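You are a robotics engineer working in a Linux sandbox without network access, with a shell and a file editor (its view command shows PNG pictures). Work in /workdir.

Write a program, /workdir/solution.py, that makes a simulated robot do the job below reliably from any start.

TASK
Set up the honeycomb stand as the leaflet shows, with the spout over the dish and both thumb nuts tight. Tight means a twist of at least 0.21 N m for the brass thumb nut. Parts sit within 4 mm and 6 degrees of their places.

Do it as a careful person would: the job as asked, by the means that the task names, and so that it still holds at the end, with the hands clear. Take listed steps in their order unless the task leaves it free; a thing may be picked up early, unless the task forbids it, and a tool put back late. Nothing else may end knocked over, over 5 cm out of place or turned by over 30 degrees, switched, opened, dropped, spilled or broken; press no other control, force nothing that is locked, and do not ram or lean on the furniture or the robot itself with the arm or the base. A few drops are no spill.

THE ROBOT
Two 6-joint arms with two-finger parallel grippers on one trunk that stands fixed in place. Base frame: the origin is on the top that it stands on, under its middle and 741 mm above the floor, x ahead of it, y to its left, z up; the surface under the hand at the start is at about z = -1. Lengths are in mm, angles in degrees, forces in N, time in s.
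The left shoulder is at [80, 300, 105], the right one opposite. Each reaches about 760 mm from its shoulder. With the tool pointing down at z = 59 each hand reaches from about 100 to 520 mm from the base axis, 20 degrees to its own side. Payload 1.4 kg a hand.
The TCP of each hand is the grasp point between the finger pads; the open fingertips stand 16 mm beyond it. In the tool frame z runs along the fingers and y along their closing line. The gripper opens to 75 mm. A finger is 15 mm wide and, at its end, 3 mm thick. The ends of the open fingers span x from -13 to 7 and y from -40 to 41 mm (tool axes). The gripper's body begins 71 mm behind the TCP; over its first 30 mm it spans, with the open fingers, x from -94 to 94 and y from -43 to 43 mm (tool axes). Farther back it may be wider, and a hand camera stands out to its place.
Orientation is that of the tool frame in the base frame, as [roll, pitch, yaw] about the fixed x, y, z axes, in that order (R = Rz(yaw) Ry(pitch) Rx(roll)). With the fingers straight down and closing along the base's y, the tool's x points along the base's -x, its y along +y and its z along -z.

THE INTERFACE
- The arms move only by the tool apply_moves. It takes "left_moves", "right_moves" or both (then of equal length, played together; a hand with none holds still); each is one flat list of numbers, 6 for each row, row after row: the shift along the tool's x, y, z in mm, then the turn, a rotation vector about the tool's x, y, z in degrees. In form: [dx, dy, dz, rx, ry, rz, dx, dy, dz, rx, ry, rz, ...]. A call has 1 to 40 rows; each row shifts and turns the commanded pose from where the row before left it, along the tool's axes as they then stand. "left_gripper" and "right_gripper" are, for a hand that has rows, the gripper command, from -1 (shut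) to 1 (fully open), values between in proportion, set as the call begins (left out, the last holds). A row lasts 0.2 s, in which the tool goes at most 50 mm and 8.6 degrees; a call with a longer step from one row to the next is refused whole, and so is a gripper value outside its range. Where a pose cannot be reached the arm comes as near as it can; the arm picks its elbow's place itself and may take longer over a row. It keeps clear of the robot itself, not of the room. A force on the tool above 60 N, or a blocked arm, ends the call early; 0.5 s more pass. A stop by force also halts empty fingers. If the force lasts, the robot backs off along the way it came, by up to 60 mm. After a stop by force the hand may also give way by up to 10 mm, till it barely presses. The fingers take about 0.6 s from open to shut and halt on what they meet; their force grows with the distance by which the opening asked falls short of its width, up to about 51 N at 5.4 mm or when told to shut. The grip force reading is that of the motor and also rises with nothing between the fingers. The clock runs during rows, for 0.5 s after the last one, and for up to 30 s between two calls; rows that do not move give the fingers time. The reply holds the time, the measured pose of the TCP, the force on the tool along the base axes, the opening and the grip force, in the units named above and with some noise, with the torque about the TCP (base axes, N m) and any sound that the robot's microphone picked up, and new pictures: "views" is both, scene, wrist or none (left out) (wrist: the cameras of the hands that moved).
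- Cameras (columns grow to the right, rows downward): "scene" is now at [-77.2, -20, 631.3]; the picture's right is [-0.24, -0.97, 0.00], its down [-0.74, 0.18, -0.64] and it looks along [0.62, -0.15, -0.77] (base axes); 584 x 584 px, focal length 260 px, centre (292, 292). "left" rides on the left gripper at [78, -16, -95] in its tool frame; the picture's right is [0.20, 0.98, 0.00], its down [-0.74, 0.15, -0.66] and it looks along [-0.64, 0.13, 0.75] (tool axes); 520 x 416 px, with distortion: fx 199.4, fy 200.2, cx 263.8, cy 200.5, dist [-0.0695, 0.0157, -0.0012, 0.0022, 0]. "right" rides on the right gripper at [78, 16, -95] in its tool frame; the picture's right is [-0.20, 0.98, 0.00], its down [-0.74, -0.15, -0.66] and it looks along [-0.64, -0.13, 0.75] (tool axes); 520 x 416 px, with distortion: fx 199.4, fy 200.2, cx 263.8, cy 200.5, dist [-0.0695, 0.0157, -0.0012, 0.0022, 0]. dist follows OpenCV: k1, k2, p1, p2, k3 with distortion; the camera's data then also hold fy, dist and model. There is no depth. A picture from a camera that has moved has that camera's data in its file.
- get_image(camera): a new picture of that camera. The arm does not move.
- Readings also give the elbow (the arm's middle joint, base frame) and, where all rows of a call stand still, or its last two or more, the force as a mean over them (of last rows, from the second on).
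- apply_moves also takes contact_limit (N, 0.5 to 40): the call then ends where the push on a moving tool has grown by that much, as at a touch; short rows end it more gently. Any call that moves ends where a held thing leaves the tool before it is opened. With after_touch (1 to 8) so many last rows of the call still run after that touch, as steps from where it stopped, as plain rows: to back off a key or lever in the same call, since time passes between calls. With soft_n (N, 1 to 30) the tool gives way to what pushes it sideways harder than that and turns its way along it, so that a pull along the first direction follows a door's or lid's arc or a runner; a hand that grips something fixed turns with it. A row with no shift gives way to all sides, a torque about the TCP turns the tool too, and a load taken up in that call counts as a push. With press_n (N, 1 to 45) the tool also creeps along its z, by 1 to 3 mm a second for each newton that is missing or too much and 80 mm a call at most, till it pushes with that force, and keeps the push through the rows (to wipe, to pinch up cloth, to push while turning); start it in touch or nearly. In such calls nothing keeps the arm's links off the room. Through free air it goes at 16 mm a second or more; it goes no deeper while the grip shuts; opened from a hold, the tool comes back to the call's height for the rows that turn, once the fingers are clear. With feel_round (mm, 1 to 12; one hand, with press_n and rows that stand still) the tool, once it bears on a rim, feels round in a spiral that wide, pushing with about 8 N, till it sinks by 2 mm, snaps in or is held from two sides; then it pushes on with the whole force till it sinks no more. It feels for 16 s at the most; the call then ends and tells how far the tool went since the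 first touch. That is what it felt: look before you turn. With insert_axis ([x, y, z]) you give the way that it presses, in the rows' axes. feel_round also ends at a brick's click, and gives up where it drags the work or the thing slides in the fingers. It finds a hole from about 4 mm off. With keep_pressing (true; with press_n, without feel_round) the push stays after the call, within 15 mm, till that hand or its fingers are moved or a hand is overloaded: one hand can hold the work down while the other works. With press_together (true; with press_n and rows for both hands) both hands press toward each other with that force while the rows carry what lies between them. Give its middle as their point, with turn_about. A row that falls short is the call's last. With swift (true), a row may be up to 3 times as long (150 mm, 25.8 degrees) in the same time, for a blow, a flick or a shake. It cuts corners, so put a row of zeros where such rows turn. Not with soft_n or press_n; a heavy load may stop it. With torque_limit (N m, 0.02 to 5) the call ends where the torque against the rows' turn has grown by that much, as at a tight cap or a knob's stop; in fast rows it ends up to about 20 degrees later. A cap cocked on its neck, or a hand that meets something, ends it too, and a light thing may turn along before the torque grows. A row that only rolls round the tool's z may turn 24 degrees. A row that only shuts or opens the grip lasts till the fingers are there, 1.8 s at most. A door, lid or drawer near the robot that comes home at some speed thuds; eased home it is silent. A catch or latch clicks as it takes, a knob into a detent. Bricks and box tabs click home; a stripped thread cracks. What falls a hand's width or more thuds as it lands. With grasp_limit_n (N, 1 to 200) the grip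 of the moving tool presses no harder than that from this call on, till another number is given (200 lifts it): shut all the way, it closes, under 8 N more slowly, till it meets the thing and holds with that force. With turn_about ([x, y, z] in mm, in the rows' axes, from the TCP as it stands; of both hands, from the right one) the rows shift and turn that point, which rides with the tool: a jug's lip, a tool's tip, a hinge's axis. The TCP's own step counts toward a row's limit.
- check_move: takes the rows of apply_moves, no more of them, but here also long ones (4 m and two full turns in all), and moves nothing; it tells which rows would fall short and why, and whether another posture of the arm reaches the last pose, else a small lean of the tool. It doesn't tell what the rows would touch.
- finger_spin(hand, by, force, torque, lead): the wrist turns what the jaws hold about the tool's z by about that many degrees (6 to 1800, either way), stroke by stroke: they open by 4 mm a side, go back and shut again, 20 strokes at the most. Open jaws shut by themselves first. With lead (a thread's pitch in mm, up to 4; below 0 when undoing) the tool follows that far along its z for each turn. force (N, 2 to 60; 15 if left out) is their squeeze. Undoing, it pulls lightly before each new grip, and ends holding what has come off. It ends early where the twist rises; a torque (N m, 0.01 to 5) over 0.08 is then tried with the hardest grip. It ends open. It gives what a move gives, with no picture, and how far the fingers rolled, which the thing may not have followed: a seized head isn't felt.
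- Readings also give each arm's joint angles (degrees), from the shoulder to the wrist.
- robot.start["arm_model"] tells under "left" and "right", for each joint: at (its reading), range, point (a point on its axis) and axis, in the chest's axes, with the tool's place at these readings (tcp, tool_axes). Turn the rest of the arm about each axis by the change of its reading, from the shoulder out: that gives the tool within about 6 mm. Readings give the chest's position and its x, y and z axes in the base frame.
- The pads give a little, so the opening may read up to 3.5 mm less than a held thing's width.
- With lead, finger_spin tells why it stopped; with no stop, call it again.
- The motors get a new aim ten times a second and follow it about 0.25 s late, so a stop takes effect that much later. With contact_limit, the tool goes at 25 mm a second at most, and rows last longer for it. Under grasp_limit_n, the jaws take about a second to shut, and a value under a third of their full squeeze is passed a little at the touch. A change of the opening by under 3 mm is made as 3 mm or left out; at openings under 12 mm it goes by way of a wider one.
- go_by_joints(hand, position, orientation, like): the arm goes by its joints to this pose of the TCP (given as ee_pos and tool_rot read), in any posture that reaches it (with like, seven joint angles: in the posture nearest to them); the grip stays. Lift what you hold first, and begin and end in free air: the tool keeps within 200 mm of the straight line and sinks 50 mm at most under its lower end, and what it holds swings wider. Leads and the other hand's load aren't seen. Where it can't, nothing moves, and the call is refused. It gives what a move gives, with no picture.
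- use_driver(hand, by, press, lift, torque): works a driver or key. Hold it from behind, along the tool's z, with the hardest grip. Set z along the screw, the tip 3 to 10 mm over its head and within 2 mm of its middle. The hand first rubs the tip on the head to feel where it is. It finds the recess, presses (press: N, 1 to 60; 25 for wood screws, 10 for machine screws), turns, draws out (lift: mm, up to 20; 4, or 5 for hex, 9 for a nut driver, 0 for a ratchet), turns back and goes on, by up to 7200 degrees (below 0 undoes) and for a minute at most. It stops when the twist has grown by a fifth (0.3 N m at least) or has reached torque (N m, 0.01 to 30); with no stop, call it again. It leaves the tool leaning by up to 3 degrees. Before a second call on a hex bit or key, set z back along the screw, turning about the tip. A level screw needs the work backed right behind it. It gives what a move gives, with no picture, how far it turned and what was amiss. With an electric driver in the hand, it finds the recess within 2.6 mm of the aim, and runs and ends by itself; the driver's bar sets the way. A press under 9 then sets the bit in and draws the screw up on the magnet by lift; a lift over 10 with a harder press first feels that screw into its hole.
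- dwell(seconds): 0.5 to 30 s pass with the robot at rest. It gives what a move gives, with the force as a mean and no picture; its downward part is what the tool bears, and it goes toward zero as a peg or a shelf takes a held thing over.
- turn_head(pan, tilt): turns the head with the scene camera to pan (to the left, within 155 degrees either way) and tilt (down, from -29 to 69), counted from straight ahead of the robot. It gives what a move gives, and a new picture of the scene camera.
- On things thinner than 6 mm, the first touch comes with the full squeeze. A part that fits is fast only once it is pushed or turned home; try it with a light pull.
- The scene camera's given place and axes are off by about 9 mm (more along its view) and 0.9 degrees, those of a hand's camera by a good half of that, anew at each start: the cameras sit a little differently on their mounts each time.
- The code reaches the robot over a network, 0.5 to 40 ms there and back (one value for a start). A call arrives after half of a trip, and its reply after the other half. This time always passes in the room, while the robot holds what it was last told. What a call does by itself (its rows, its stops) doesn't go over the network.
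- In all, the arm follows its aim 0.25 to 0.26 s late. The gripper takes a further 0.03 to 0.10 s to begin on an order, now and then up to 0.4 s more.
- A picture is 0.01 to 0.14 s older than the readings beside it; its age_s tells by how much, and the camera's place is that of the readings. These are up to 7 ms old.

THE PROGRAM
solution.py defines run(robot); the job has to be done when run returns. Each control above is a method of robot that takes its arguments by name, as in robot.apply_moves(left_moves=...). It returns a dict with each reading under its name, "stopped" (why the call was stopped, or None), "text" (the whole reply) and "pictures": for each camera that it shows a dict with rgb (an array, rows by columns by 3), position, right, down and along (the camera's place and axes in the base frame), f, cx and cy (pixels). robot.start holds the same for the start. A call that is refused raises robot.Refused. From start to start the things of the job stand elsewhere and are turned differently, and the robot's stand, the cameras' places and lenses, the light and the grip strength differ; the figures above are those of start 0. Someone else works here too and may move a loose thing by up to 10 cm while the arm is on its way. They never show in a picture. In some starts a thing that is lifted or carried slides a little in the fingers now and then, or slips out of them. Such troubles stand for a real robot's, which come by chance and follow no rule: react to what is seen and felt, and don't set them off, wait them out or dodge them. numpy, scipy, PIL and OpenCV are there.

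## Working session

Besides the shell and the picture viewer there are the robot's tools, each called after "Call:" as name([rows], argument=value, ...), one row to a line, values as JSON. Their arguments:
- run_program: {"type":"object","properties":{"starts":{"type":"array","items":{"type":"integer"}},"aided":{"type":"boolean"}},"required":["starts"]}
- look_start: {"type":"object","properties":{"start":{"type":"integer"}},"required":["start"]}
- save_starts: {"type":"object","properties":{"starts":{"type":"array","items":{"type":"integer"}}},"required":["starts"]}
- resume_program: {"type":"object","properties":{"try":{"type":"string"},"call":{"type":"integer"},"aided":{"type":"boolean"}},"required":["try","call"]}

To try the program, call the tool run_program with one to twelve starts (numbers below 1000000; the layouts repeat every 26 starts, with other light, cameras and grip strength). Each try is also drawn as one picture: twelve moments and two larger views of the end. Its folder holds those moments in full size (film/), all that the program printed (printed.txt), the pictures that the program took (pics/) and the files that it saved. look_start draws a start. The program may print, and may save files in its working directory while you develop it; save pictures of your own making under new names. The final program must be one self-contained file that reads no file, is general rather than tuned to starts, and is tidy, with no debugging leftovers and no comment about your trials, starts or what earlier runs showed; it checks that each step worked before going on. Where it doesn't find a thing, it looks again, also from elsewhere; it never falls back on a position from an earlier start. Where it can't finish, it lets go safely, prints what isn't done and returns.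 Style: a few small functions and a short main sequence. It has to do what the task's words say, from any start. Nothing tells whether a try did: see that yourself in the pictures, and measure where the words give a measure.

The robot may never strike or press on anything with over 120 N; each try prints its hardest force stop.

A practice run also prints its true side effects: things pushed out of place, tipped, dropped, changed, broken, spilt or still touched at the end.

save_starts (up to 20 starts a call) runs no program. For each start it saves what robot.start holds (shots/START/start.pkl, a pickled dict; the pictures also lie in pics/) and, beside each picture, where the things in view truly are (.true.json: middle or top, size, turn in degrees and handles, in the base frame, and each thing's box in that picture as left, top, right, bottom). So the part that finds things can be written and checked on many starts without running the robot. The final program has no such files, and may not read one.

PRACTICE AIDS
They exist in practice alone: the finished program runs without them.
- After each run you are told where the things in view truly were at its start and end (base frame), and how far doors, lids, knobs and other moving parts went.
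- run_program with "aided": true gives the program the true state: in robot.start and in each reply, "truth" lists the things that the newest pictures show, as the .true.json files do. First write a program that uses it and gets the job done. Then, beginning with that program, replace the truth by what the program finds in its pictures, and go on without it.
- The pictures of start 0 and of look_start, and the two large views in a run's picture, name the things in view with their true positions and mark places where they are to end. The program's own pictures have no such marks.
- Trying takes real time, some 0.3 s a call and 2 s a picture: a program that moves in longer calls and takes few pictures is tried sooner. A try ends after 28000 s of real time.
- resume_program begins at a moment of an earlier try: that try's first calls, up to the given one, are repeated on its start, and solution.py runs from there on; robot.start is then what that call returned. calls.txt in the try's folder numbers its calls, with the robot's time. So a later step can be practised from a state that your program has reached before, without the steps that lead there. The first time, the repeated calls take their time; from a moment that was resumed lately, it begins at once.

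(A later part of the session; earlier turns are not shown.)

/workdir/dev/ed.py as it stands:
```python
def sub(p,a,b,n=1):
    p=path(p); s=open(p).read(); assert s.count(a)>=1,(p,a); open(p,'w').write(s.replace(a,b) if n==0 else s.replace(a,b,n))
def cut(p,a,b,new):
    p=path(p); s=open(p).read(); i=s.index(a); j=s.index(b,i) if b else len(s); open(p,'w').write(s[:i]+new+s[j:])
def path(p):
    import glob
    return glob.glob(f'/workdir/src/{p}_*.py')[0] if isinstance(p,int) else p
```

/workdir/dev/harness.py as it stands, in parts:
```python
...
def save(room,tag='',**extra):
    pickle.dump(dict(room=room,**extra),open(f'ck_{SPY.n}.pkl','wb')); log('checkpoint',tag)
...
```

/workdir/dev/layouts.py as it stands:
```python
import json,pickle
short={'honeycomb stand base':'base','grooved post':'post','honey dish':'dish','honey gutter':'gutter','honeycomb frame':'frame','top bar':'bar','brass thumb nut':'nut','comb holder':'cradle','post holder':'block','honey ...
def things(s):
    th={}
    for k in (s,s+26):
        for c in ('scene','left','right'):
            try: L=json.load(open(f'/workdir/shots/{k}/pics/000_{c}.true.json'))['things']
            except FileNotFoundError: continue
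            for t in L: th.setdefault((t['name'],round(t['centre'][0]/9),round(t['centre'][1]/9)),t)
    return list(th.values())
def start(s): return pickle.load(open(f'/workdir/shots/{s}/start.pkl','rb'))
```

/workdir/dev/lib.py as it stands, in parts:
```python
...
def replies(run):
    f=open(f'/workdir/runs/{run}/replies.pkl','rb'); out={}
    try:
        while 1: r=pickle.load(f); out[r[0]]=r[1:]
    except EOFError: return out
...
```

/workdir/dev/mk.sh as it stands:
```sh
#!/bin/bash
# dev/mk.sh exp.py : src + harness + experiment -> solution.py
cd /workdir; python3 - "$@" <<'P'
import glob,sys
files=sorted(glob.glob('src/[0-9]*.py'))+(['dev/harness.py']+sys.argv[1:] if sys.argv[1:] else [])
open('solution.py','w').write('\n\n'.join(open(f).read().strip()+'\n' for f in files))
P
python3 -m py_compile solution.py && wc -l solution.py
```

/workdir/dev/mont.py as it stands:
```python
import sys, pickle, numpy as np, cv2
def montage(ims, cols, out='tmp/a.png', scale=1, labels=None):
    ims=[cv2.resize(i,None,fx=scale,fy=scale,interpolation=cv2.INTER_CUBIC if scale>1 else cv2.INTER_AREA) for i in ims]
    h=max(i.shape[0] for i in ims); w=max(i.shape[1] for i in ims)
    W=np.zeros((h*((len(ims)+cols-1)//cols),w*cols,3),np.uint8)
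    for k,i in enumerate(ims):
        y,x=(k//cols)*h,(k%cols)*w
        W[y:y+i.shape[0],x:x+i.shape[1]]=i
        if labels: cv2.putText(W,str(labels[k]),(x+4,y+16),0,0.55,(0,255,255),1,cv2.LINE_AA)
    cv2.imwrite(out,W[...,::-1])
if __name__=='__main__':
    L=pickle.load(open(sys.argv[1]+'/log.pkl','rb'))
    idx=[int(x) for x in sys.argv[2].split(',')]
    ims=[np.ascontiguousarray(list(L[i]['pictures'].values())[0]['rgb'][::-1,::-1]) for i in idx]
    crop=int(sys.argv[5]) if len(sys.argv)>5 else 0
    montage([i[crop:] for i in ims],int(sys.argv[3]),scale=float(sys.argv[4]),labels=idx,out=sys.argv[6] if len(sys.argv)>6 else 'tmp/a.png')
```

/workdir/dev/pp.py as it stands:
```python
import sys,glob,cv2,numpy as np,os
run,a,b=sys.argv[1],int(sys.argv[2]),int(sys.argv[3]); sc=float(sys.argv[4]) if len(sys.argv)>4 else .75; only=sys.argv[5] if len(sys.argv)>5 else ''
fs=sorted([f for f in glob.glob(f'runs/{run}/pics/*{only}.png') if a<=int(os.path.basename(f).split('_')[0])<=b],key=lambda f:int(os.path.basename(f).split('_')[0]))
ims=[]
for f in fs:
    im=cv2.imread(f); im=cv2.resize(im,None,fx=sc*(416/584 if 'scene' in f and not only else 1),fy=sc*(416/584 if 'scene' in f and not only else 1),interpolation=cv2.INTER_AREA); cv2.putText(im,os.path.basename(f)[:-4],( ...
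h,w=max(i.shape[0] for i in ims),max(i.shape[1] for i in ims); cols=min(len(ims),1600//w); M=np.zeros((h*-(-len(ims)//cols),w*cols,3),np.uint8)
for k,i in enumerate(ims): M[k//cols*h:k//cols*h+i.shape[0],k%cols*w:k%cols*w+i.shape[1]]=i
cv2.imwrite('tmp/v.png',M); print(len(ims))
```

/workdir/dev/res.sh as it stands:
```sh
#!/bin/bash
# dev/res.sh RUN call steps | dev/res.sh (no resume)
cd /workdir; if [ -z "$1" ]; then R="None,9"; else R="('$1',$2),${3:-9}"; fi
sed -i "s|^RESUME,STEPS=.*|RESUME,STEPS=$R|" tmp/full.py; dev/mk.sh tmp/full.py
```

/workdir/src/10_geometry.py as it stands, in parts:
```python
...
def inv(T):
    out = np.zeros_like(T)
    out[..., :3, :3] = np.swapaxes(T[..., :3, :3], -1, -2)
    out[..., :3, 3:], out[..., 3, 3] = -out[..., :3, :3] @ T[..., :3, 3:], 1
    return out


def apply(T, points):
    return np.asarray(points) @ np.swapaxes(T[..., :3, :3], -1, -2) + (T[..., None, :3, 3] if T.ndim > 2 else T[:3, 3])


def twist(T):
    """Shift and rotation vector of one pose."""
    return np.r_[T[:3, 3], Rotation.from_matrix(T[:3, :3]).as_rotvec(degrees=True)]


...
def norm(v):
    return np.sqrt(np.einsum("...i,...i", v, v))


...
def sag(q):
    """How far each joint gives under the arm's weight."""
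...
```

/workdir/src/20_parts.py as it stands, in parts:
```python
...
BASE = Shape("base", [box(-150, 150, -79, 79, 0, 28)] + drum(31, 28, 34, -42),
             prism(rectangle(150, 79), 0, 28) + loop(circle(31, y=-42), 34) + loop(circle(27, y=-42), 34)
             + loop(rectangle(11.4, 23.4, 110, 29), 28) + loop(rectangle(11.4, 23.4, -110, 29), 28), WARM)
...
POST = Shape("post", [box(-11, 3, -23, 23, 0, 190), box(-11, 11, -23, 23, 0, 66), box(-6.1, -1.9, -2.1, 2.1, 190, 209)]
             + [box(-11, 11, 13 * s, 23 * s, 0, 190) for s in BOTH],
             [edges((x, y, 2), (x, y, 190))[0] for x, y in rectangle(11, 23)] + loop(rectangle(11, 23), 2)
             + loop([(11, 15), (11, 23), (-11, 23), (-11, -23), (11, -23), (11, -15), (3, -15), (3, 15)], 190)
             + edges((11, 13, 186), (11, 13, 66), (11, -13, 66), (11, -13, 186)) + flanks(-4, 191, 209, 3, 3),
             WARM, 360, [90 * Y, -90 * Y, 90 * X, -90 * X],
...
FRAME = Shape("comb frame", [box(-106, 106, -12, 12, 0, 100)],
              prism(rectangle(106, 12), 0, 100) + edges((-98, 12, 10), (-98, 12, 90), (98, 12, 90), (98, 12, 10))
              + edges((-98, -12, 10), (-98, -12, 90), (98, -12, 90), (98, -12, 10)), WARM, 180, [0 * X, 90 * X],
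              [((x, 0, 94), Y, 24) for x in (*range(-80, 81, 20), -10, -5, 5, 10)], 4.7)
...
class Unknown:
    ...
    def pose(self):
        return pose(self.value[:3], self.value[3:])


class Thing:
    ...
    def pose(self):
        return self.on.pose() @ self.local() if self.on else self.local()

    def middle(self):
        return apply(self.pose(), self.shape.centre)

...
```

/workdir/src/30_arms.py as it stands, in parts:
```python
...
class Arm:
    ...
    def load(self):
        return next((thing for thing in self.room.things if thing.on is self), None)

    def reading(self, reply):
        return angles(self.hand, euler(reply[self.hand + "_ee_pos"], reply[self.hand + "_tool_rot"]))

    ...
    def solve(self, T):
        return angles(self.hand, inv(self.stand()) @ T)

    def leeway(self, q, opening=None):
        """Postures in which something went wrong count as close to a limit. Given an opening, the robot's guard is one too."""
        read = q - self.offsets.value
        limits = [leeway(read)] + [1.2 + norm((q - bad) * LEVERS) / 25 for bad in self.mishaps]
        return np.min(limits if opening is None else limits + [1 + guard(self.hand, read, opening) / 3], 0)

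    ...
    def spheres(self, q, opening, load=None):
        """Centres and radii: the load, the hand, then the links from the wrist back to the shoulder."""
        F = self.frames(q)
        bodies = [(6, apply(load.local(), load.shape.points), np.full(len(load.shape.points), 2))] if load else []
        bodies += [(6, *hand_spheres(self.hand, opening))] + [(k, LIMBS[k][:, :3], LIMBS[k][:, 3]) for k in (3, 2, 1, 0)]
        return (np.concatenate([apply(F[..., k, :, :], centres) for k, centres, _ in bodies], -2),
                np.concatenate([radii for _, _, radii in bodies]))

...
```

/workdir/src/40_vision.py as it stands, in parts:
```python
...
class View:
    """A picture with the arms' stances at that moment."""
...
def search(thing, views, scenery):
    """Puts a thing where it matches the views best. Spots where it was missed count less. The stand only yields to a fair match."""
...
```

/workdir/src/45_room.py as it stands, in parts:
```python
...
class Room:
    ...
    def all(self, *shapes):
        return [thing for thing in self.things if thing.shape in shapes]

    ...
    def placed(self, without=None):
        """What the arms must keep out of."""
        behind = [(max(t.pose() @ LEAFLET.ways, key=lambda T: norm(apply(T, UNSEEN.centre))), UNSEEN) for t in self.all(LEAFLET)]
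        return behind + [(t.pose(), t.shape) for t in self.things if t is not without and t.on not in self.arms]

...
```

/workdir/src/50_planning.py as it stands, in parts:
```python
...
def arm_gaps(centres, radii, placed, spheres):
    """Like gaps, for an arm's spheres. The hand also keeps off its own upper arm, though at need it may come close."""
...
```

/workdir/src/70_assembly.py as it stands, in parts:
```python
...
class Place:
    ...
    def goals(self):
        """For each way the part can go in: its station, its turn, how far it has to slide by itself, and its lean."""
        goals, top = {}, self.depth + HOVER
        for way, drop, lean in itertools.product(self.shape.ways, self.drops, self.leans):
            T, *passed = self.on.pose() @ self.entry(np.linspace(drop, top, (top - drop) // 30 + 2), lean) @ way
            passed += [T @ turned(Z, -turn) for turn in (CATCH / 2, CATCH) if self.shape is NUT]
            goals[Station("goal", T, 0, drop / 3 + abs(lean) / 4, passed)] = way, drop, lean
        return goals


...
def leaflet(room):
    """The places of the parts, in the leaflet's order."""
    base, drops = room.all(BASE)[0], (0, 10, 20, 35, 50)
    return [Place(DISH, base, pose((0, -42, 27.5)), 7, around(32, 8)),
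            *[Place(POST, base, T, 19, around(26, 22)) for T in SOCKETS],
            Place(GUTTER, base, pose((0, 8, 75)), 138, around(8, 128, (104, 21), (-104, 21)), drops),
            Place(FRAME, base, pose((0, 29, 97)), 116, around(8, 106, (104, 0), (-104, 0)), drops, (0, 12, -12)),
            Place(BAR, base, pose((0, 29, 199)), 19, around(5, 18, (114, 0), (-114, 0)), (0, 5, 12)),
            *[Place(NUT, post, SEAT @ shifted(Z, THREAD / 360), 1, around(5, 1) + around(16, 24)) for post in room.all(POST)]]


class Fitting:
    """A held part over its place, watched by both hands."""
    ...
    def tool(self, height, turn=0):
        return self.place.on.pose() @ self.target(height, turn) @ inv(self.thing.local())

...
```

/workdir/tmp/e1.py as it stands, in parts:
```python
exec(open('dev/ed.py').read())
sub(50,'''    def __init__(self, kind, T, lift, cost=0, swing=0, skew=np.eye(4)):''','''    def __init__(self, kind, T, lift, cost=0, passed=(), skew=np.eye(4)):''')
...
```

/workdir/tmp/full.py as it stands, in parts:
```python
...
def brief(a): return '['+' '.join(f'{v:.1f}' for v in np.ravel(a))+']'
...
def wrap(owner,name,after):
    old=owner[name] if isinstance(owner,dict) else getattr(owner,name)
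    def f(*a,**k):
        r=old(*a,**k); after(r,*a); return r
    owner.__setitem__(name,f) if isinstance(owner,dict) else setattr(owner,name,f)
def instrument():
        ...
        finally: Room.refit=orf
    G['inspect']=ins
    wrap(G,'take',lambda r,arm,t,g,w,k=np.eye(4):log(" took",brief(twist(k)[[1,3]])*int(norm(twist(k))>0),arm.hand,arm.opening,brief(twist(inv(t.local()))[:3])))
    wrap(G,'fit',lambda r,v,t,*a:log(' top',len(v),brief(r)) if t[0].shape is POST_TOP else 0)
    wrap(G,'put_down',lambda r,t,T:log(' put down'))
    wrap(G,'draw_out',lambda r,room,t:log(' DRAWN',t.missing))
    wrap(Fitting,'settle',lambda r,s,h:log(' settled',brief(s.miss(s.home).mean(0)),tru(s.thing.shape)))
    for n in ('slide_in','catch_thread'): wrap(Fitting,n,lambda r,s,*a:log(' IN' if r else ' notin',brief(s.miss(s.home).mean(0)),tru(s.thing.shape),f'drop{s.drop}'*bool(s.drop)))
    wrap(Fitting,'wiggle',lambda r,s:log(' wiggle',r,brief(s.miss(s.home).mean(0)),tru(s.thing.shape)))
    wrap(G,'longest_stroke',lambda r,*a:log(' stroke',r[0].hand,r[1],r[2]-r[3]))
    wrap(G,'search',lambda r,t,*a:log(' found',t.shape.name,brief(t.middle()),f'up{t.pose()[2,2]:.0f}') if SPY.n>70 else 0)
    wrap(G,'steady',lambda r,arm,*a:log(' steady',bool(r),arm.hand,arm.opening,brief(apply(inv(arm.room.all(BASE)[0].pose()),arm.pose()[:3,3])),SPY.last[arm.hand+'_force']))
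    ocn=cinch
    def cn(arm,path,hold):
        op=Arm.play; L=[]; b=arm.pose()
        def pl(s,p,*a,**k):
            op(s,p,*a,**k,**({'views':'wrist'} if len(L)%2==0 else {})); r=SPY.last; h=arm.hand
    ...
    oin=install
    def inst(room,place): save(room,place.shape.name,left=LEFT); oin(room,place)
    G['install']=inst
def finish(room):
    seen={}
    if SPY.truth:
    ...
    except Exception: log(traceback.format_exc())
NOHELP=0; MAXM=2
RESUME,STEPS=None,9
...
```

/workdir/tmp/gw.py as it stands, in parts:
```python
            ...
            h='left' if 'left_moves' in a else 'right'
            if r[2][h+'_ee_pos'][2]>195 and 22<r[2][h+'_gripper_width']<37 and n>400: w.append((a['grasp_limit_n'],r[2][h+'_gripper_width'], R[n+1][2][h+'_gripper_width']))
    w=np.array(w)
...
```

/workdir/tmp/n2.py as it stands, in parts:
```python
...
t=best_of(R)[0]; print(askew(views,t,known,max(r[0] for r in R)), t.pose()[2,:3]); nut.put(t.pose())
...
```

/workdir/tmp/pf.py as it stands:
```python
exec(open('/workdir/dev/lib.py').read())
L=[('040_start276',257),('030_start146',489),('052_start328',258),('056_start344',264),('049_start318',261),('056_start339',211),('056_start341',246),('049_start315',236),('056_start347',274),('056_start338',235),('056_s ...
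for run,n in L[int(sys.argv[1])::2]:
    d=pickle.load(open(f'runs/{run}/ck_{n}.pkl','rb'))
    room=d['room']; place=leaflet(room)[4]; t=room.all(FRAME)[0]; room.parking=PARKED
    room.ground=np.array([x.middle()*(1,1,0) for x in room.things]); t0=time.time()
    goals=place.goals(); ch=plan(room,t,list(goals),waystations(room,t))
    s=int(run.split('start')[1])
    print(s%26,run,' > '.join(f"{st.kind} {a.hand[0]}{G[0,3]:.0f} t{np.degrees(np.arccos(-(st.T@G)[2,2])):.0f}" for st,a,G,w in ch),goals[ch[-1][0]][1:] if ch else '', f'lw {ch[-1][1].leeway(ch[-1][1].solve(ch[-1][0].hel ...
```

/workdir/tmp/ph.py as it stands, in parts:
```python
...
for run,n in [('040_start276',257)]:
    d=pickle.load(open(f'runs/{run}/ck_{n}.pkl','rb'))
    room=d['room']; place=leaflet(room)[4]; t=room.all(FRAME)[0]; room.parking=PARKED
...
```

```bash
cd /workdir && python - <<'E'
exec(open('dev/ed.py').read())
sub(70,'drops, (0, 12, -12))','drops, range(-16, 17, 8))')
E
cat > tmp/hd.py <<'E'
exec(open('/workdir/dev/lib.py').read())
import re,collections
View.__setstate__=lambda s,d:s.__dict__.update(d)
R=collections.defaultdict(list)
for run in sorted(glob.glob('runs/056_*')+glob.glob('runs/049_*')+glob.glob('runs/044_*')):
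    lines=open(run+'/out.txt').read().split('\n')
    for i,l in enumerate(lines):
        if ' conf base' in l and 'conf' in lines[i+1]:
            n=l[1:].split()[0]; f=f'{run}/fit_{n}_1.pkl'
            if not os.path.exists(f): continue
            room,views,things,tr,res=pickle.load(open(f,'rb')); t=things[0]
            if not isinstance(t.on,Arm): continue
            nx=next((x for x in lines[i:i+8] if ' IN ' in x or 'notin' in x),''); m=re.search(r'drop(\d+)',nx)
            place=min([p for p in leaflet(room) if p.shape is t.shape],key=lambda p:norm(p.middle()-t.middle()))
            F=Fitting.__new__(Fitting); F.room,F.place,F.thing,F.arm=room,place,t,t.on; F.drop=int(m.group(1)) if m else 0; F.lean=0; F.aside=0*X
            F.way=min(t.shape.ways,key=lambda w:norm(twist(inv(place.on.pose()@place.T@w)@t.pose())[3:]))
            q=F.arm.solve(F.tool(np.linspace(F.drop,place.depth,6)))
            R[t.shape.name].append((round(arm_gaps(*F.arm.spheres(q,F.arm.opening),room.placed(),[]).min(),1),run[14:]+'@'+n,round(F.arm.leeway(q).min())))
for k,v in R.items(): print(k,len(v),sorted(v)[:4])
E
python tmp/hd.py > tmp/c.txt 2>&1 & (python tmp/pf.py 0;python tmp/pf.py 1) > tmp/a.txt 2>&1; wait; sort -n tmp/a.txt; cat tmp/c.txt
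```

```text
0 056_start338 start l-5 t10 > table r10 t50 > goal r10 t50 (0, 0) lw [38. 36. 29. 23. 15.  6.] 6s
1 056_start339 start l-20 t70 > goal l-20 t70 (10, 8) lw [25. 19. 14.  9.  4.] 2s
3 049_start315 start l20 t60 > goal l20 t60 (0, 16) lw [14.  8.  2.  1.  1.  1.] 4s
3 056_start341 start l20 t60 > goal l20 t60 (0, 16) lw [14.  9.  3.  1.  2.  2.] 4s
6 049_start318 start l0 t60 > table r20 t70 > goal r20 t70 (10, 16) lw [17. 11.  7.  5.  2.] 2s
6 056_start344 start l0 t60 > table r-20 t70 > goal r-20 t70 (10, 16) lw [17. 11.  7.  5.  3.] 2s
7 056_start345 start l-10 t60 > goal l-10 t60 (0, 16) lw [20. 14.  8.  7.  9. 11.] 5s
8 056_start346 start l10 t60 > goal l10 t60 (0, -8) lw [22. 22. 18. 14. 12.  9.] 7s
9 056_start347 start l55 t30 > table r10 t60 > goal r10 t60 (0, 0) lw [39. 37. 30. 23. 15.  8.] 5s
11 044_start297 start l0 t0 > table r-10 t50 > goal r-10 t50 (0, 0) lw [41. 40. 34. 27. 20. 12.] 6s
13 040_start273 start l0 t40 > goal l0 t40 (0, -8) lw [24. 19. 13.  9.  6.  3.] 6s
16 030_start146 start l10 t60 > goal l10 t60 (0, 16) lw [15.  9.  2.  2.  4.  6.] 3s
16 040_start276 start l-10 t60 > goal l-10 t60 (0, 16) lw [15.  9.  3.  2.  4.  6.] 3s
16 052_start328 start l-10 t60 > goal l-10 t60 (0, 16) lw [15.  8.  2.  2.  4.  6.] 3s
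20 037_start202 start l-10 t60 > goal l-10 t60 (0, 16) lw [16.  9.  2.  2.  6.  9.] 3s
21 044_start307 start r-29 t60 > goal r-29 t60 (0, 0) lw [30. 30. 31. 31. 25. 19.] 6s
22 044_start308 start l0 t60 > table r-10 t60 > goal r-10 t60 (0, 8) lw [32. 27. 21. 16. 12.  7.] 3s
23 044_start309 start l10 t10 > table r-10 t50 > goal r-10 t50 (0, 0) lw [44. 44. 39. 32. 24. 15.] 4s
dish 76 [(np.float64(-0.4), '321@80', 32), (np.float64(-0.2), '313@82', 30), (np.float64(1.1), '313@76', 29), (np.float64(1.3), '294@82', 27)]
post 172 [(np.float64(4.9), '337@150', 23), (np.float64(9.9), '342@128', 41), (np.float64(10.0), '337@137', 24), (np.float64(10.3), '296@140', 26)]
gutter 71 [(np.float64(-4.5), '313@205', 3), (np.float64(-0.5), '297@211', 5), (np.float64(1.4), '339@188', 6), (np.float64(2.4), '297@193', 10)]
comb frame 69 [(np.float64(-2.8), '296@300', 7), (np.float64(-2.6), '322@316', 4), (np.float64(-2.2), '296@319', 5), (np.float64(-0.2), '317@251', 14)]
top bar 76 [(np.float64(2.1), '296@361', 17), (np.float64(2.3), '321@335', 18), (np.float64(2.7), '296@366', 16), (np.float64(3.0), '310@414', 21)]
thumb nut 71 [(np.float64(5.2), '346@733', 27), (np.float64(6.7), '322@381', 27), (np.float64(7.0), '323@693', 17), (np.float64(7.0), '343@611', 6)]
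```

```bash
cd /workdir && python - <<'E'
exec(open('dev/ed.py').read())
sub(70,'drop / 3 + abs(lean) / 4','drop / 3 + lean ** 2 / 45')
sub('tmp/full.py',"def inst(room,place): save(room,place.shape.name,left=LEFT); oin(room,place)","""def inst(room,place):
        save(room,place.shape.name,left=LEFT)
        if place.shape.name==UPTO: raise KeyError('upto')
        oin(room,place)""")
sub('tmp/full.py',"NOHELP=0; MAXM=2","NOHELP=0; MAXM=4; UPTO='top bar'")
sub('tmp/full.py',"    wrap(Fitting,'wiggle'","    wrap(Fitting,'__init__',lambda r,s,*a:log(' LEAN',s.lean,s.drop,brief(s.arm.leeway(s.arm.solve(s.tool(np.array([0,40,60,80,100,128])))))) if s.thing.shape is FRAME else 0)\n    wrap(Fitting,'wiggle'")
E
dev/res.sh
```

```text
2019 solution.py
```

Call:
run_program(starts=[354,380,406,370,396,365,367,384,371,377], aided=true)

```text
start 354: the program ran to its end; ended at 823 s after 302 calls; force stops 0; side effects: none; picture: runs/058_start354/film.png
truly, at the start (base frame, mm): honeycomb stand base middle [395.0, 205.0, 17.0], turned -78.0 degrees; grooved post middle [558.0, 480.0, 104.0], turned -162.0 degrees; grooved post middle [234.0, 187.0, 104.0], turned 89.0 degrees; honey dish middle [273.0, -111.0, 17.0], turned 87.0 degrees; honey gutter middle [485.0, -233.0, 11.0], turned -112.0 degrees; honeycomb frame middle [459.0, 510.0, 56.0], turned -90.0 degrees; top bar middle [357.0, -119.0, 6.0], turned -96.0 degrees; brass thumb nut middle [131.0, 52.0, 8.0], turned -69.0 degrees; brass thumb nut middle [244.0, -11.0, 8.0], turned -55.0 degrees; post holder middle [307.0, 495.0, 14.0], turned -92.0 degrees; comb holder middle [459.0, 510.0, 11.0], turned -90.0 degrees; honeycomb stand leaflet middle [632.0, 189.0, 132.0], turned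 -93.0 degrees
truly, at the end (base frame, mm): honeycomb stand base middle [395.0, 205.0, 17.0], turned -78.0 degrees; grooved post middle [401.0, 319.0, 113.0], turned -78.0 degrees; grooved post middle [446.0, 103.0, 113.0], turned 101.0 degrees; honey dish middle [355.0, 197.0, 44.0], turned 142.0 degrees; honey gutter middle [403.0, 206.0, 85.0], turned -79.0 degrees; honeycomb frame middle [424.0, 211.0, 146.0], turned 102.0 degrees; top bar middle [357.0, -119.0, 6.0], turned -96.0 degrees; brass thumb nut middle [131.0, 52.0, 8.0], turned -69.0 degrees; brass thumb nut middle [244.0, -11.0, 8.0], turned -55.0 degrees; honeycomb stand leaflet middle [632.0, 189.0, 132.0], turned -93.0 degrees; post holder middle [307.0, 495.0, 14.0], turned -92.0 degrees; comb holder middle [459.0, 510.0, 11.0], turned -90.0 degrees

start 380: the program ran to its end; ended at 839 s after 317 calls; force stops 0; side effects: none; picture: runs/058_start380/film.png
truly, at the start (base frame, mm): honeycomb stand base middle [395.0, 205.0, 17.0], turned -78.0 degrees; grooved post middle [558.0, 480.0, 104.0], turned -162.0 degrees; grooved post middle [234.0, 187.0, 104.0], turned 89.0 degrees; honey dish middle [273.0, -111.0, 17.0], turned 87.0 degrees; honey gutter middle [485.0, -233.0, 11.0], turned -112.0 degrees; honeycomb frame middle [459.0, 510.0, 56.0], turned -90.0 degrees; top bar middle [357.0, -119.0, 6.0], turned -96.0 degrees; brass thumb nut middle [131.0, 52.0, 8.0], turned -69.0 degrees; brass thumb nut middle [244.0, -11.0, 8.0], turned -55.0 degrees; post holder middle [307.0, 495.0, 14.0], turned -92.0 degrees; comb holder middle [459.0, 510.0, 11.0], turned -90.0 degrees; honeycomb stand leaflet middle [632.0, 189.0, 132.0], turned -93.0 degrees
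truly, at the end (base frame, mm): honeycomb stand base middle [395.0, 205.0, 17.0], turned -78.0 degrees; grooved post middle [401.0, 319.0, 113.0], turned -78.0 degrees; grooved post middle [446.0, 104.0, 113.0], turned 102.0 degrees; honey dish middle [355.0, 197.0, 44.0], turned -24.0 degrees; honey gutter middle [404.0, 208.0, 85.0], turned -78.0 degrees; honeycomb frame middle [424.0, 210.0, 146.0], turned 102.0 degrees; top bar middle [357.0, -119.0, 6.0], turned -96.0 degrees; brass thumb nut middle [131.0, 52.0, 8.0], turned -69.0 degrees; brass thumb nut middle [244.0, -11.0, 8.0], turned -55.0 degrees; honeycomb stand leaflet middle [632.0, 189.0, 132.0], turned -93.0 degrees; comb holder middle [456.0, 510.0, 11.0], turned -90.0 degrees; post holder middle [307.0, 495.0, 14.0], turned -92.0 degrees; egg pan leaflet middle [859.0, 139.0, 132.0], turned 88.0 degrees

start 406: the program ran to its end; ended at 961 s after 353 calls; force stops 0; side effects: none; picture: runs/058_start406/film.png
truly, at the start (base frame, mm): honeycomb stand base middle [395.0, 205.0, 17.0], turned -78.0 degrees; grooved post middle [558.0, 480.0, 104.0], turned -162.0 degrees; grooved post middle [234.0, 187.0, 104.0], turned 89.0 degrees; honey dish middle [273.0, -111.0, 17.0], turned 87.0 degrees; honey gutter middle [485.0, -233.0, 11.0], turned -112.0 degrees; honeycomb frame middle [459.0, 510.0, 56.0], turned -90.0 degrees; top bar middle [357.0, -119.0, 6.0], turned -96.0 degrees; brass thumb nut middle [131.0, 52.0, 8.0], turned -69.0 degrees; brass thumb nut middle [244.0, -11.0, 8.0], turned -55.0 degrees; post holder middle [307.0, 495.0, 14.0], turned -92.0 degrees; comb holder middle [459.0, 510.0, 11.0], turned -90.0 degrees; honeycomb stand leaflet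 middle [632.0, 189.0, 132.0], turned -93.0 degrees
truly, at the end (base frame, mm): honeycomb stand base middle [395.0, 205.0, 17.0], turned -78.0 degrees; grooved post middle [401.0, 319.0, 113.0], turned -79.0 degrees; grooved post middle [446.0, 104.0, 113.0], turned 102.0 degrees; honey dish middle [354.0, 198.0, 44.0], turned 129.0 degrees; honey gutter middle [404.0, 207.0, 85.0], turned -78.0 degrees; honeycomb frame middle [424.0, 211.0, 146.0], turned 102.0 degrees; top bar middle [357.0, -119.0, 6.0], turned -96.0 degrees; brass thumb nut middle [131.0, 52.0, 8.0], turned -69.0 degrees; brass thumb nut middle [244.0, -11.0, 8.0], turned -55.0 degrees; honeycomb stand leaflet middle [632.0, 189.0, 132.0], turned -93.0 degrees; comb holder middle [458.0, 510.0, 11.0], turned -90.0 degrees; post holder middle [307.0, 495.0, 14.0], turned -92.0 degrees

start 370: the program ran to its end; ended at 1052 s after 382 calls; force stops 0; side effects: none; picture: runs/058_start370/film.png
truly, at the start (base frame, mm): honeycomb stand base middle [367.0, 262.0, 8.0], turned -97.0 degrees; grooved post middle [369.0, 529.0, 95.0], turned 44.0 degrees; grooved post middle [281.0, 662.0, 95.0], turned -79.0 degrees; honey dish middle [207.0, -104.0, 8.0], turned -93.0 degrees; honey gutter middle [500.0, -158.0, 2.0], turned 103.0 degrees; honeycomb frame middle [498.0, 550.0, 47.0], turned -91.0 degrees; top bar middle [199.0, 47.0, -3.0], turned -180.0 degrees; brass thumb nut middle [233.0, 239.0, -1.0], turned -115.0 degrees; brass thumb nut middle [360.0, -231.0, -1.0], turned 132.0 degrees; honeycomb stand leaflet middle [642.0, 196.0, 123.0], turned -91.0 degrees; comb holder middle [498.0, 550.0, 2.0], turned -91.0 degrees; post holder middle [254.0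, 571.0, 5.0], turned -91.0 degrees
truly, at the end (base frame, mm): honeycomb stand base middle [367.0, 262.0, 8.0], turned -97.0 degrees; grooved post middle [382.0, 149.0, 104.0], turned 83.0 degrees; grooved post middle [410.0, 367.0, 104.0], turned -97.0 degrees; honey dish middle [326.0, 267.0, 35.0], turned -45.0 degrees; honey gutter middle [375.0, 260.0, 77.0], turned -97.0 degrees; honeycomb frame middle [395.0, 258.0, 138.0], turned -97.0 degrees; top bar middle [199.0, 47.0, -3.0], turned -180.0 degrees; brass thumb nut middle [233.0, 239.0, -1.0], turned -115.0 degrees; honeycomb stand leaflet middle [642.0, 196.0, 123.0], turned -91.0 degrees; post holder middle [254.0, 571.0, 5.0], turned -91.0 degrees; comb holder middle [498.0, 550.0, 2.0], turned -91.0 degrees

start 396: the program ran to its end; ended at 855 s after 326 calls; force stops 0; side effects: hc post0 is still touched; picture: runs/058_start396/film.png
truly, at the start (base frame, mm): honeycomb stand base middle [367.0, 262.0, 8.0], turned -97.0 degrees; grooved post middle [369.0, 529.0, 95.0], turned 44.0 degrees; grooved post middle [281.0, 662.0, 95.0], turned -79.0 degrees; honey dish middle [207.0, -104.0, 8.0], turned -93.0 degrees; honey gutter middle [500.0, -158.0, 2.0], turned 103.0 degrees; honeycomb frame middle [498.0, 550.0, 47.0], turned -91.0 degrees; top bar middle [199.0, 47.0, -3.0], turned -180.0 degrees; brass thumb nut middle [233.0, 239.0, -1.0], turned -115.0 degrees; brass thumb nut middle [360.0, -231.0, -1.0], turned 132.0 degrees; honeycomb stand leaflet middle [642.0, 196.0, 123.0], turned -91.0 degrees; comb holder middle [498.0, 550.0, 2.0], turned -91.0 degrees; post holder middle [254.0, 571.0, 5.0], turned -91.0 degrees
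truly, at the end (base frame, mm): honeycomb stand base middle [367.0, 262.0, 8.0], turned -97.0 degrees; grooved post middle [381.0, 144.0, 105.0], turned 83.0 degrees; grooved post middle [410.0, 365.0, 104.0], turned -97.0 degrees; honey dish middle [326.0, 267.0, 35.0], turned -17.0 degrees; honey gutter middle [376.0, 259.0, 77.0], turned -97.0 degrees; honeycomb frame middle [395.0, 255.0, 138.0], turned -98.0 degrees; top bar middle [199.0, 47.0, -3.0], turned -180.0 degrees; brass thumb nut middle [233.0, 239.0, -1.0], turned -115.0 degrees; honeycomb stand leaflet middle [642.0, 196.0, 123.0], turned -91.0 degrees; comb holder middle [496.0, 550.0, 2.0], turned -91.0 degrees; post holder middle [254.0, 571.0, 5.0], turned -91.0 degrees

start 365: the program ran to its end; ended at 673 s after 254 calls; force stops 0; side effects: none; picture: runs/058_start365/film.png
truly, at the start (base frame, mm): honeycomb stand base middle [355.0, -239.0, 12.0], turned -85.0 degrees; grooved post middle [121.0, 6.0, 100.0], turned -154.0 degrees; grooved post middle [190.0, -175.0, 100.0], turned -99.0 degrees; honey dish middle [261.0, -511.0, 13.0], turned -178.0 degrees; honey gutter middle [506.0, -560.0, 6.0], turned -84.0 degrees; honeycomb frame middle [414.0, 82.0, 51.0], turned -74.0 degrees; top bar middle [387.0, -534.0, 1.0], turned -74.0 degrees; brass thumb nut middle [482.0, -178.0, 3.0], turned 24.0 degrees; brass thumb nut middle [189.0, -621.0, 3.0], turned 109.0 degrees; comb holder middle [414.0, 82.0, 6.0], turned -74.0 degrees; honeycomb stand leaflet middle [648.0, -292.0, 128.0], turned -83.0 degrees; post holder middle [282.0, 34.0, 9.0], turned -84.0 degrees
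truly, at the end (base frame, mm): honeycomb stand base middle [355.0, -239.0, 12.0], turned -85.0 degrees; grooved post middle [374.0, -126.0, 109.0], turned -85.0 degrees; grooved post middle [392.0, -346.0, 109.0], turned 95.0 degrees; honey dish middle [313.0, -242.0, 40.0], turned -116.0 degrees; honey gutter middle [363.0, -239.0, 81.0], turned -85.0 degrees; honeycomb frame middle [382.0, -235.0, 142.0], turned -85.0 degrees; top bar middle [387.0, -534.0, 1.0], turned -74.0 degrees; brass thumb nut middle [189.0, -621.0, 3.0], turned 109.0 degrees; honeycomb stand leaflet middle [648.0, -292.0, 128.0], turned -83.0 degrees; post holder middle [282.0, 34.0, 9.0], turned -84.0 degrees; comb holder middle [414.0, 82.0, 6.0], turned -74.0 degrees

start 367: the program ran to its end; ended at 763 s after 279 calls; force stops 0; side effects: none; picture: runs/058_start367/film.png
truly, at the start (base frame, mm): honeycomb stand base middle [307.0, -211.0, 13.0], turned -100.0 degrees; grooved post middle [151.0, 37.0, 100.0], turned 2.0 degrees; grooved post middle [119.0, -25.0, 100.0], turned 2.0 degrees; honey dish middle [222.0, -515.0, 13.0], turned 128.0 degrees; honey gutter middle [440.0, -524.0, 7.0], turned -104.0 degrees; honeycomb frame middle [412.0, 122.0, 52.0], turned -101.0 degrees; top bar middle [317.0, -606.0, 2.0], turned -96.0 degrees; brass thumb nut middle [166.0, -93.0, 4.0], turned 161.0 degrees; brass thumb nut middle [300.0, -419.0, 4.0], turned 140.0 degrees; comb holder middle [412.0, 122.0, 7.0], turned -101.0 degrees; post holder middle [291.0, 96.0, 10.0], turned -90.0 degrees; honeycomb stand leaflet middle [628.0, -156.0, 128.0], turned -89.0 degrees
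truly, at the end (base frame, mm): honeycomb stand base middle [307.0, -211.0, 13.0], turned -100.0 degrees; grooved post middle [355.0, -108.0, 109.0], turned -100.0 degrees; grooved post middle [317.0, -324.0, 109.0], turned 80.0 degrees; honey dish middle [266.0, -204.0, 40.0], turned 19.0 degrees; honey gutter middle [317.0, -212.0, 81.0], turned -100.0 degrees; honeycomb frame middle [336.0, -217.0, 143.0], turned -100.0 degrees; top bar middle [317.0, -606.0, 2.0], turned -96.0 degrees; brass thumb nut middle [166.0, -93.0, 4.0], turned 161.0 degrees; brass thumb nut middle [300.0, -419.0, 4.0], turned 140.0 degrees; honeycomb stand leaflet middle [628.0, -156.0, 128.0], turned -89.0 degrees; post holder middle [291.0, 96.0, 10.0], turned -90.0 degrees; comb holder middle [412.0, 122.0, 7.0], turned -101.0 degrees

start 384: the program ran to its end; ended at 830 s after 332 calls; force stops 0; side effects: none; picture: runs/058_start384/film.png
truly, at the start (base frame, mm): honeycomb stand base middle [401.0, 99.0, 15.0], turned -92.0 degrees; grooved post middle [152.0, 125.0, 103.0], turned -9.0 degrees; grooved post middle [171.0, -34.0, 103.0], turned 48.0 degrees; honey dish middle [258.0, -177.0, 15.0], turned 172.0 degrees; honey gutter middle [508.0, -251.0, 9.0], turned 167.0 degrees; honeycomb frame middle [438.0, 439.0, 54.0], turned -93.0 degrees; top bar middle [356.0, -203.0, 4.0], turned -90.0 degrees; brass thumb nut middle [370.0, -408.0, 6.0], turned -148.0 degrees; brass thumb nut middle [168.0, 38.0, 6.0], turned -94.0 degrees; post holder middle [295.0, 390.0, 12.0], turned 91.0 degrees; comb holder middle [438.0, 439.0, 9.0], turned -93.0 degrees; honeycomb stand leaflet middle [644.0, 106.0, 131.0], turned -89.0 degrees
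truly, at the end (base frame, mm): honeycomb stand base middle [401.0, 99.0, 15.0], turned -92.0 degrees; grooved post middle [434.0, 208.0, 112.0], turned -92.0 degrees; grooved post middle [426.0, -12.0, 112.0], turned 88.0 degrees; honey dish middle [359.0, 101.0, 42.0], turned 89.0 degrees; honey gutter middle [409.0, 98.0, 84.0], turned -92.0 degrees; honeycomb frame middle [431.0, 99.0, 145.0], turned 88.0 degrees; top bar middle [356.0, -203.0, 4.0], turned -90.0 degrees; brass thumb nut middle [168.0, 38.0, 6.0], turned -94.0 degrees; honeycomb stand leaflet middle [644.0, 106.0, 131.0], turned -89.0 degrees; post holder middle [295.0, 390.0, 12.0], turned 91.0 degrees; comb holder middle [438.0, 439.0, 9.0], turned -93.0 degrees

start 371: the program ran to its end; ended at 780 s after 291 calls; force stops 0; side effects: none; picture: runs/058_start371/film.png
truly, at the start (base frame, mm): honeycomb stand base middle [320.0, 96.0, 8.0], turned -96.0 degrees; grooved post middle [381.0, 329.0, 96.0], turned 29.0 degrees; grooved post middle [176.0, 181.0, 96.0], turned 136.0 degrees; honey dish middle [232.0, -162.0, 8.0], turned 71.0 degrees; honey gutter middle [491.0, -327.0, 2.0], turned -85.0 degrees; honeycomb frame middle [471.0, 409.0, 47.0], turned -97.0 degrees; top bar middle [328.0, -202.0, -3.0], turned 72.0 degrees; brass thumb nut middle [483.0, 83.0, -1.0], turned 39.0 degrees; brass thumb nut middle [446.0, -174.0, -1.0], turned -166.0 degrees; post holder middle [317.0, 373.0, 5.0], turned 85.0 degrees; comb holder middle [471.0, 409.0, 2.0], turned -97.0 degrees; honeycomb stand leaflet middle [632.0, 60.0, 124.0], turned -94.0 degrees
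truly, at the end (base frame, mm): honeycomb stand base middle [320.0, 96.0, 8.0], turned -96.0 degrees; grooved post middle [360.0, 203.0, 105.0], turned -96.0 degrees; grooved post middle [339.0, -16.0, 105.0], turned 84.0 degrees; honey dish middle [280.0, 101.0, 35.0], turned 60.0 degrees; honey gutter middle [329.0, 96.0, 77.0], turned -96.0 degrees; honeycomb frame middle [350.0, 92.0, 138.0], turned 84.0 degrees; top bar middle [328.0, -202.0, -3.0], turned 72.0 degrees; brass thumb nut middle [446.0, -174.0, -1.0], turned -166.0 degrees; honeycomb stand leaflet middle [632.0, 60.0, 124.0], turned -94.0 degrees; post holder middle [317.0, 373.0, 5.0], turned 85.0 degrees; comb holder middle [470.0, 409.0, 2.0], turned -97.0 degrees

start 377: the program ran to its end; ended at 1014 s after 358 calls; force stops 0; side effects: none; picture: runs/058_start377/film.png
truly, at the start (base frame, mm): honeycomb stand base middle [270.0, 117.0, 15.0], turned 92.0 degrees; grooved post middle [182.0, 337.0, 103.0], turned -15.0 degrees; grooved post middle [364.0, 342.0, 103.0], turned -149.0 degrees; honey dish middle [299.0, -268.0, 15.0], turned 28.0 degrees; honey gutter middle [526.0, -202.0, 9.0], turned -168.0 degrees; honeycomb frame middle [448.0, 435.0, 54.0], turned -79.0 degrees; top bar middle [374.0, -215.0, 4.0], turned -88.0 degrees; brass thumb nut middle [421.0, -391.0, 6.0], turned -4.0 degrees; brass thumb nut middle [226.0, -83.0, 6.0], turned 175.0 degrees; post holder middle [278.0, 384.0, 12.0], turned -86.0 degrees; comb holder middle [448.0, 435.0, 9.0], turned -79.0 degrees
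truly, at the end (base frame, mm): honeycomb stand base middle [270.0, 117.0, 15.0], turned 92.0 degrees; grooved post middle [237.0, 226.0, 112.0], turned -88.0 degrees; grooved post middle [244.0, 6.0, 112.0], turned 92.0 degrees; honey gutter middle [262.0, 116.0, 84.0], turned 92.0 degrees; honeycomb frame middle [242.0, 115.0, 145.0], turned 92.0 degrees; top bar middle [374.0, -215.0, 4.0], turned -88.0 degrees; brass thumb nut middle [226.0, -83.0, 6.0], turned 175.0 degrees; post holder middle [278.0, 384.0, 12.0], turned -86.0 degrees; honeycomb stand leaflet middle [642.0, 120.0, 131.0], turned -86.0 degrees; comb holder middle [448.0, 435.0, 9.0], turned -79.0 degrees
```

```bash
cd /workdir; for r in 354 380 406 370 396 365 367 384 371 377; do echo "== $r  ($(grep -c PRINT runs/058_start$r/out.txt) prints)"; awk '/checkpoint comb frame/{f=1} /checkpoint top bar/{f=0} f' runs/058_start$r/out.txt | grep -v -e 'conf base' -e checkpoint -e 'conf comb frame 1' | sed 's/ [0-9]*s [0-9]*r\]/]/' | cut -c1-130; done; grep PRINT runs/058_*/out.txt | cut -c1-150
```

```text
== 354  (0 prints)
[268]  took  left 23.8 [-8.1 -0.5 91.4]
[268]  LEAN 16 0 [18.2 9.2 4.9 6.4 7.8 9.9]
[280]  conf comb frame 4 [0.9] [-2.6 -0.1 9.6] 2.1
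[286]  settled [-0.9 3.4 119.6] [0.8 18.2 263.0]y-180t14
[298]  conf comb frame 2 [1.0] [-1.4 0.1 1.2] 0.5
[298]  IN [1.4 0.4 1.2] [0.2 29.6 147.0]y-180t1 
[302]  insp 2 1.0 [1.7 0.6 0.7 -0.8 -0.2 -0.2] [0.2 29.6 146.0]y-180t0
== 380  (0 prints)
[279]  took  left 23.8 [-15.1 -0.6 93.7]
[279]  LEAN 16 0 [13.8 4.2 -0.2 1.2 2.7 4.8]
[290]  conf comb frame 4 [0.9] [-1.9 -0.2 -0.2] 1.3
[292]  settled [0.2 2.0 120.6] [0.6 17.3 264.0]y-180t14
[296]  wiggle False [6.0 1.7 101.8] [6.7 22.1 247.0]y179t10
[296]  notin [6.0 1.7 101.8] [6.7 22.1 247.0]y179t10 
[298]  conf comb frame 2 [0.9] [0.1 -0.0 0.2] 0.2
[301]  settled [-0.1 3.4 120.2] [1.8 18.0 265.0]y-180t14
[313]  conf comb frame 2 [0.9] [2.6 -0.4 -3.0] 0.8
[313]  IN [-4.9 0.5 1.3] [1.1 29.4 147.0]y-180t0 
[317]  insp 2 0.9 [0.4 -0.8 -0.9 0.5 -0.0 0.1] [1.1 29.4 146.0]y-180t0
== 406  (2 prints)
[320]  took  left 23.9 [-9.6 0.0 94.4]
[320]  LEAN 16 0 [14.7 5.1 0.6 2.1 3.6 5.7]
[330]  conf comb frame 4 [0.9] [-1.5 -0.3 -0.4] 1.3
[336]  settled [-0.3 2.2 119.2] [-0.2 18.4 263.0]y-180t14
[349]  conf comb frame 2 [0.8] [0.3 0.5 1.9] 0.7
[349]  IN [0.2 0.8 0.7] [0.2 29.6 147.0]y-180t1 
[353]  insp 2 0.8 [0.1 0.5 0.0 0.4 -0.9 0.6] [0.2 29.6 146.0]y-180t0
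== 370  (1 prints)
[325]  took  left 23.8 [2.2 0.8 94.8]
[337]  conf comb frame 2 [0.8] [-1.4 -2.0 0.0] 1.6
[337]  put down
[349]  took  right 23.8 [-19.7 -0.3 91.7]
[349]  LEAN 16 10 [20.2 12.8 9.1 7.7 6.2 4.0]
[359]  conf comb frame 4 [1.0] [2.9 0.6 0.7] 0.6
[365]  settled [0.4 2.6 127.5] [0.2 15.1 272.0]y0t15
[370]  wiggle True [7.1 1.5 77.3] [3.4 21.6 222.0]y-1t6
[372]  wiggle True [8.2 2.2 58.1] [4.8 26.8 204.0]y-1t3
[378]  conf comb frame 2 [1.0] [1.4 -0.2 0.1] 1.0
[378]  IN [-1.9 -0.3 5.2] [-1.4 28.0 152.0]y0t0 drop10
[382]  insp 2 0.9 [-1.6 -0.2 -0.3 -0.9 0.3 1.0] [0.6 28.3 147.0]y0t0
== 396  (0 prints)
[271]  took  left 23.8 [0.5 0.2 88.4]
[283]  conf comb frame 2 [0.7] [-1.0 -1.8 0.0] 0.1
[283]  put down
[295]  took  right 23.8 [-20.2 -0.3 93.4]
[295]  LEAN 16 10 [18.8 11.4 7.6 6.4 5.0 2.9]
[305]  conf comb frame 4 [1.0] [0.4 0.3 -0.0] 0.4
[311]  settled [0.7 2.2 122.4] [2.0 16.4 267.0]y0t15
[314]  wiggle True [5.6 0.6 89.5] [4.4 21.7 234.0]y-1t10
[317]  wiggle True [5.7 -0.7 56.7] [4.8 26.8 203.0]y-1t3
[322]  conf comb frame 2 [1.0] [0.4 -0.3 -1.7] 0.6
[322]  IN [1.4 0.1 4.5] [0.3 30.3 150.0]y0t0 drop10
[326]  insp 2 1.0 [1.6 0.7 -0.3 -1.8 -0.0 0.5] [3.5 28.6 147.0]y-1t0
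== 365  (0 prints)
[223]  took  left 23.9 [-16.8 -1.0 93.0]
[223]  LEAN 8 10 [28.2 20.1 15.9 12.8 9.6 4.7]
[231]  conf comb frame 4 [1.0] [1.0 0.3 -0.1] 0.5
[237]  settled [-0.6 2.3 123.1] [-1.0 23.2 268.0]y0t8
[250]  conf comb frame 2 [1.0] [-0.1 -1.0 1.4] 0.5
[250]  IN [-2.1 -0.8 4.3] [0.4 28.1 151.0]y0t0 drop10
[254]  insp 2 1.1 [-0.5 -2.5 0.6 -0.4 0.3 -0.2] [-1.6 27.2 147.0]y0t0
== 367  (0 prints)
[247]  took  left 23.8 [21.6 -0.9 93.1]
[247]  LEAN 16 0 [15.8 7.0 2.9 3.2 3.3 3.3]
[257]  conf comb frame 4 [0.9] [-0.1 0.2 -0.0] 0.3
[262]  settled [0.4 2.1 119.8] [1.5 14.5 263.0]y0t14
[275]  conf comb frame 2 [1.1] [-0.1 0.0 -1.7] 0.6
[275]  IN [1.3 -0.5 2.1] [1.0 28.6 147.0]y0t0 
[279]  insp 2 1.2 [-0.2 1.4 -0.0 -1.4 -0.5 -0.2] [0.9 29.6 147.0]y0t0
== 384  (0 prints)
[299]  took  left 23.8 [-7.3 0.2 94.3]
[299]  LEAN 16 0 [18.3 8.1 3.1 5.7 8.0 11.2]
[310]  conf comb frame 4 [0.9] [0.1 -0.1 -0.1] 0.5
[315]  settled [0.2 2.2 119.5] [0.4 18.0 264.0]y-180t14
[317]  wiggle True [-4.7 -0.9 103.7] [-3.6 17.9 249.0]y-179t11
[328]  conf comb frame 2 [0.8] [1.2 -0.5 1.9] 1.5
[328]  IN [-2.4 -0.8 1.4] [-0.0 30.0 148.0]y-180t1 
[332]  insp 2 0.9 [-2.6 1.4 -1.6 -1.8 0.1 -0.1] [-1.0 30.0 147.0]y-180t0
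== 371  (0 prints)
[256]  took  left 23.8 [-11.4 0.5 96.5]
[256]  LEAN 16 0 [17.1 7.6 3.2 4.7 6.1 8.2]
[267]  conf comb frame 4 [1.0] [-2.9 0.2 -6.8] 2.4
[273]  settled [-0.2 2.9 120.2] [0.1 18.1 264.0]y-180t15
[275]  wiggle True [-4.3 -0.4 106.2] [-2.9 17.8 251.0]y-180t12
[287]  conf comb frame 2 [1.1] [1.7 0.3 -4.4] 0.3
[287]  IN [-0.4 0.2 1.7] [0.8 30.3 148.0]y-180t1 
[291]  insp 2 1.1 [0.6 1.6 -0.4 -1.3 -0.0 0.0] [0.8 30.3 147.0]y-180t0
== 377  (2 prints)
[329]  took  left 23.8 [3.7 0.7 92.5]
[329]  LEAN -8 0 [24.1 16.5 12.4 10.0 7.6 4.1]
[338]  conf comb frame 4 [1.0] [1.1 0.3 -0.6] 0.3
[341]  settled [-0.8 -0.9 119.4] [-1.7 37.1 265.0]y0t8
[354]  conf comb frame 2 [0.9] [-5.2 0.6 4.9] 0.7
[354]  IN [-7.9 -1.5 0.7] [-1.0 30.1 147.0]y0t1 
[358]  insp 2 1.0 [1.7 -0.3 0.1 0.5 0.2 -0.1] [-1.0 28.1 147.0]y0t0
runs/058_start370/out.txt:[163 485s 760r] PRINT post: the post is not where it was
runs/058_start377/out.txt:[105 325s 596r] PRINT post: stopped in row 6 (right hand): the held thing left the tool; the commanded pose is now the measu
runs/058_start377/out.txt:[109 330s 601r] PRINT post: stopped in row 8 (right hand): the held thing left the tool; the commanded pose is now the measu
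runs/058_start406/out.txt:[59 212s 507r] PRINT dish: the dish is not where it was
runs/058_start406/out.txt:[220 632s 852r] PRINT post: no free path
```

```bash
cd /workdir && cat > tmp/bo.py <<'E'
exec(open('/workdir/dev/lib.py').read())
for s,n in [(396,326),(370,382),(354,302),(380,317),(406,353),(365,254),(367,279),(384,332),(371,291),(377,358)]:
    run=f'058_start{s}'; room=pickle.load(open(f'runs/{run}/ck_{n}.pkl','rb'))['room']; R=replies(run); out=[]
    arm=[a for a in room.arms if a.hand+'_moves' in R[n-1][1]][0]
    for k in range(n-9,n+1):
        q=arm.reading(R[k][2])+arm.offsets.value+arm.slack.value; q=q+sag(q); c,r=arm.spheres(q[None],R[k][2][arm.hand+'_gripper_width'])
        g=arm_gaps(c,r,[(t.pose(),t.shape) for t in room.all(POST)],[])[0]; out.append(f'{g.min():.0f}({g.argmin()})')
    print(s,arm.hand,*out, apply(inv(room.all(BASE)[0].pose()),c[0,82]))
E
python tmp/bo.py; ls runs/058_start396/pics | grep png | tail -6 | tr '\n' ' '; python dev/pp.py 058_start396 $(ls runs/058_start396/pics | grep png | tail -4 | head -1 | cut -d_ -f1) 999 0.76
```

```text
396 right 15(82) 10(82) 9(82) 10(82) 9(82) 10(82) 11(55) 11(55) -6(55) -6(55) [177.72   8.8  151.7 ]
370 right 9(82) 10(82) 10(82) 9(82) 9(82) 9(82) 11(55) 11(82) -2(55) -2(55) [177.6   11.68 155.7 ]
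354 left 17(82) 15(82) 15(82) 15(82) 14(77) 14(77) 15(77) 15(77) 13(55) 13(55) [-182.39    8.22  181.56]
380 left 13(82) 12(82) 12(82) 12(82) 11(77) 11(77) 12(79) 11(79) 13(55) 13(55) [-178.87    7.91  180.53]
406 left 8(82) 8(82) 7(82) 6(82) 7(79) 6(82) 7(79) 7(79) 16(55) 16(55) [-173.86    9.31  181.6 ]
365 left 8(82) 8(82) 7(82) 8(82) 8(82) 8(82) 10(82) 9(82) -3(55) -3(55) [-177.15   10.52  154.85]
367 left 18(82) 18(82) 18(82) 17(77) 17(77) 17(77) 17(76) 17(77) 12(55) 12(55) [-182.6    10.22  179.66]
384 left 9(82) 6(82) 6(82) 6(82) 6(82) 6(82) 6(82) 7(82) 19(55) 20(55) [-173.4    11.72  185.13]
371 left 5(82) 4(82) 3(82) 4(79) 2(79) 2(79) 3(79) 3(79) 15(55) 15(55) [-171.79    8.92  179.15]
377 left 20(82) 13(82) 9(82) 4(82) 3(82) 4(82) 4(82) 4(82) 30(82) 30(82) [159.28  49.26 235.82]
350_left.png 352_left.png 369_left.png 369_right.png 373_left.png 373_right.png 4
```

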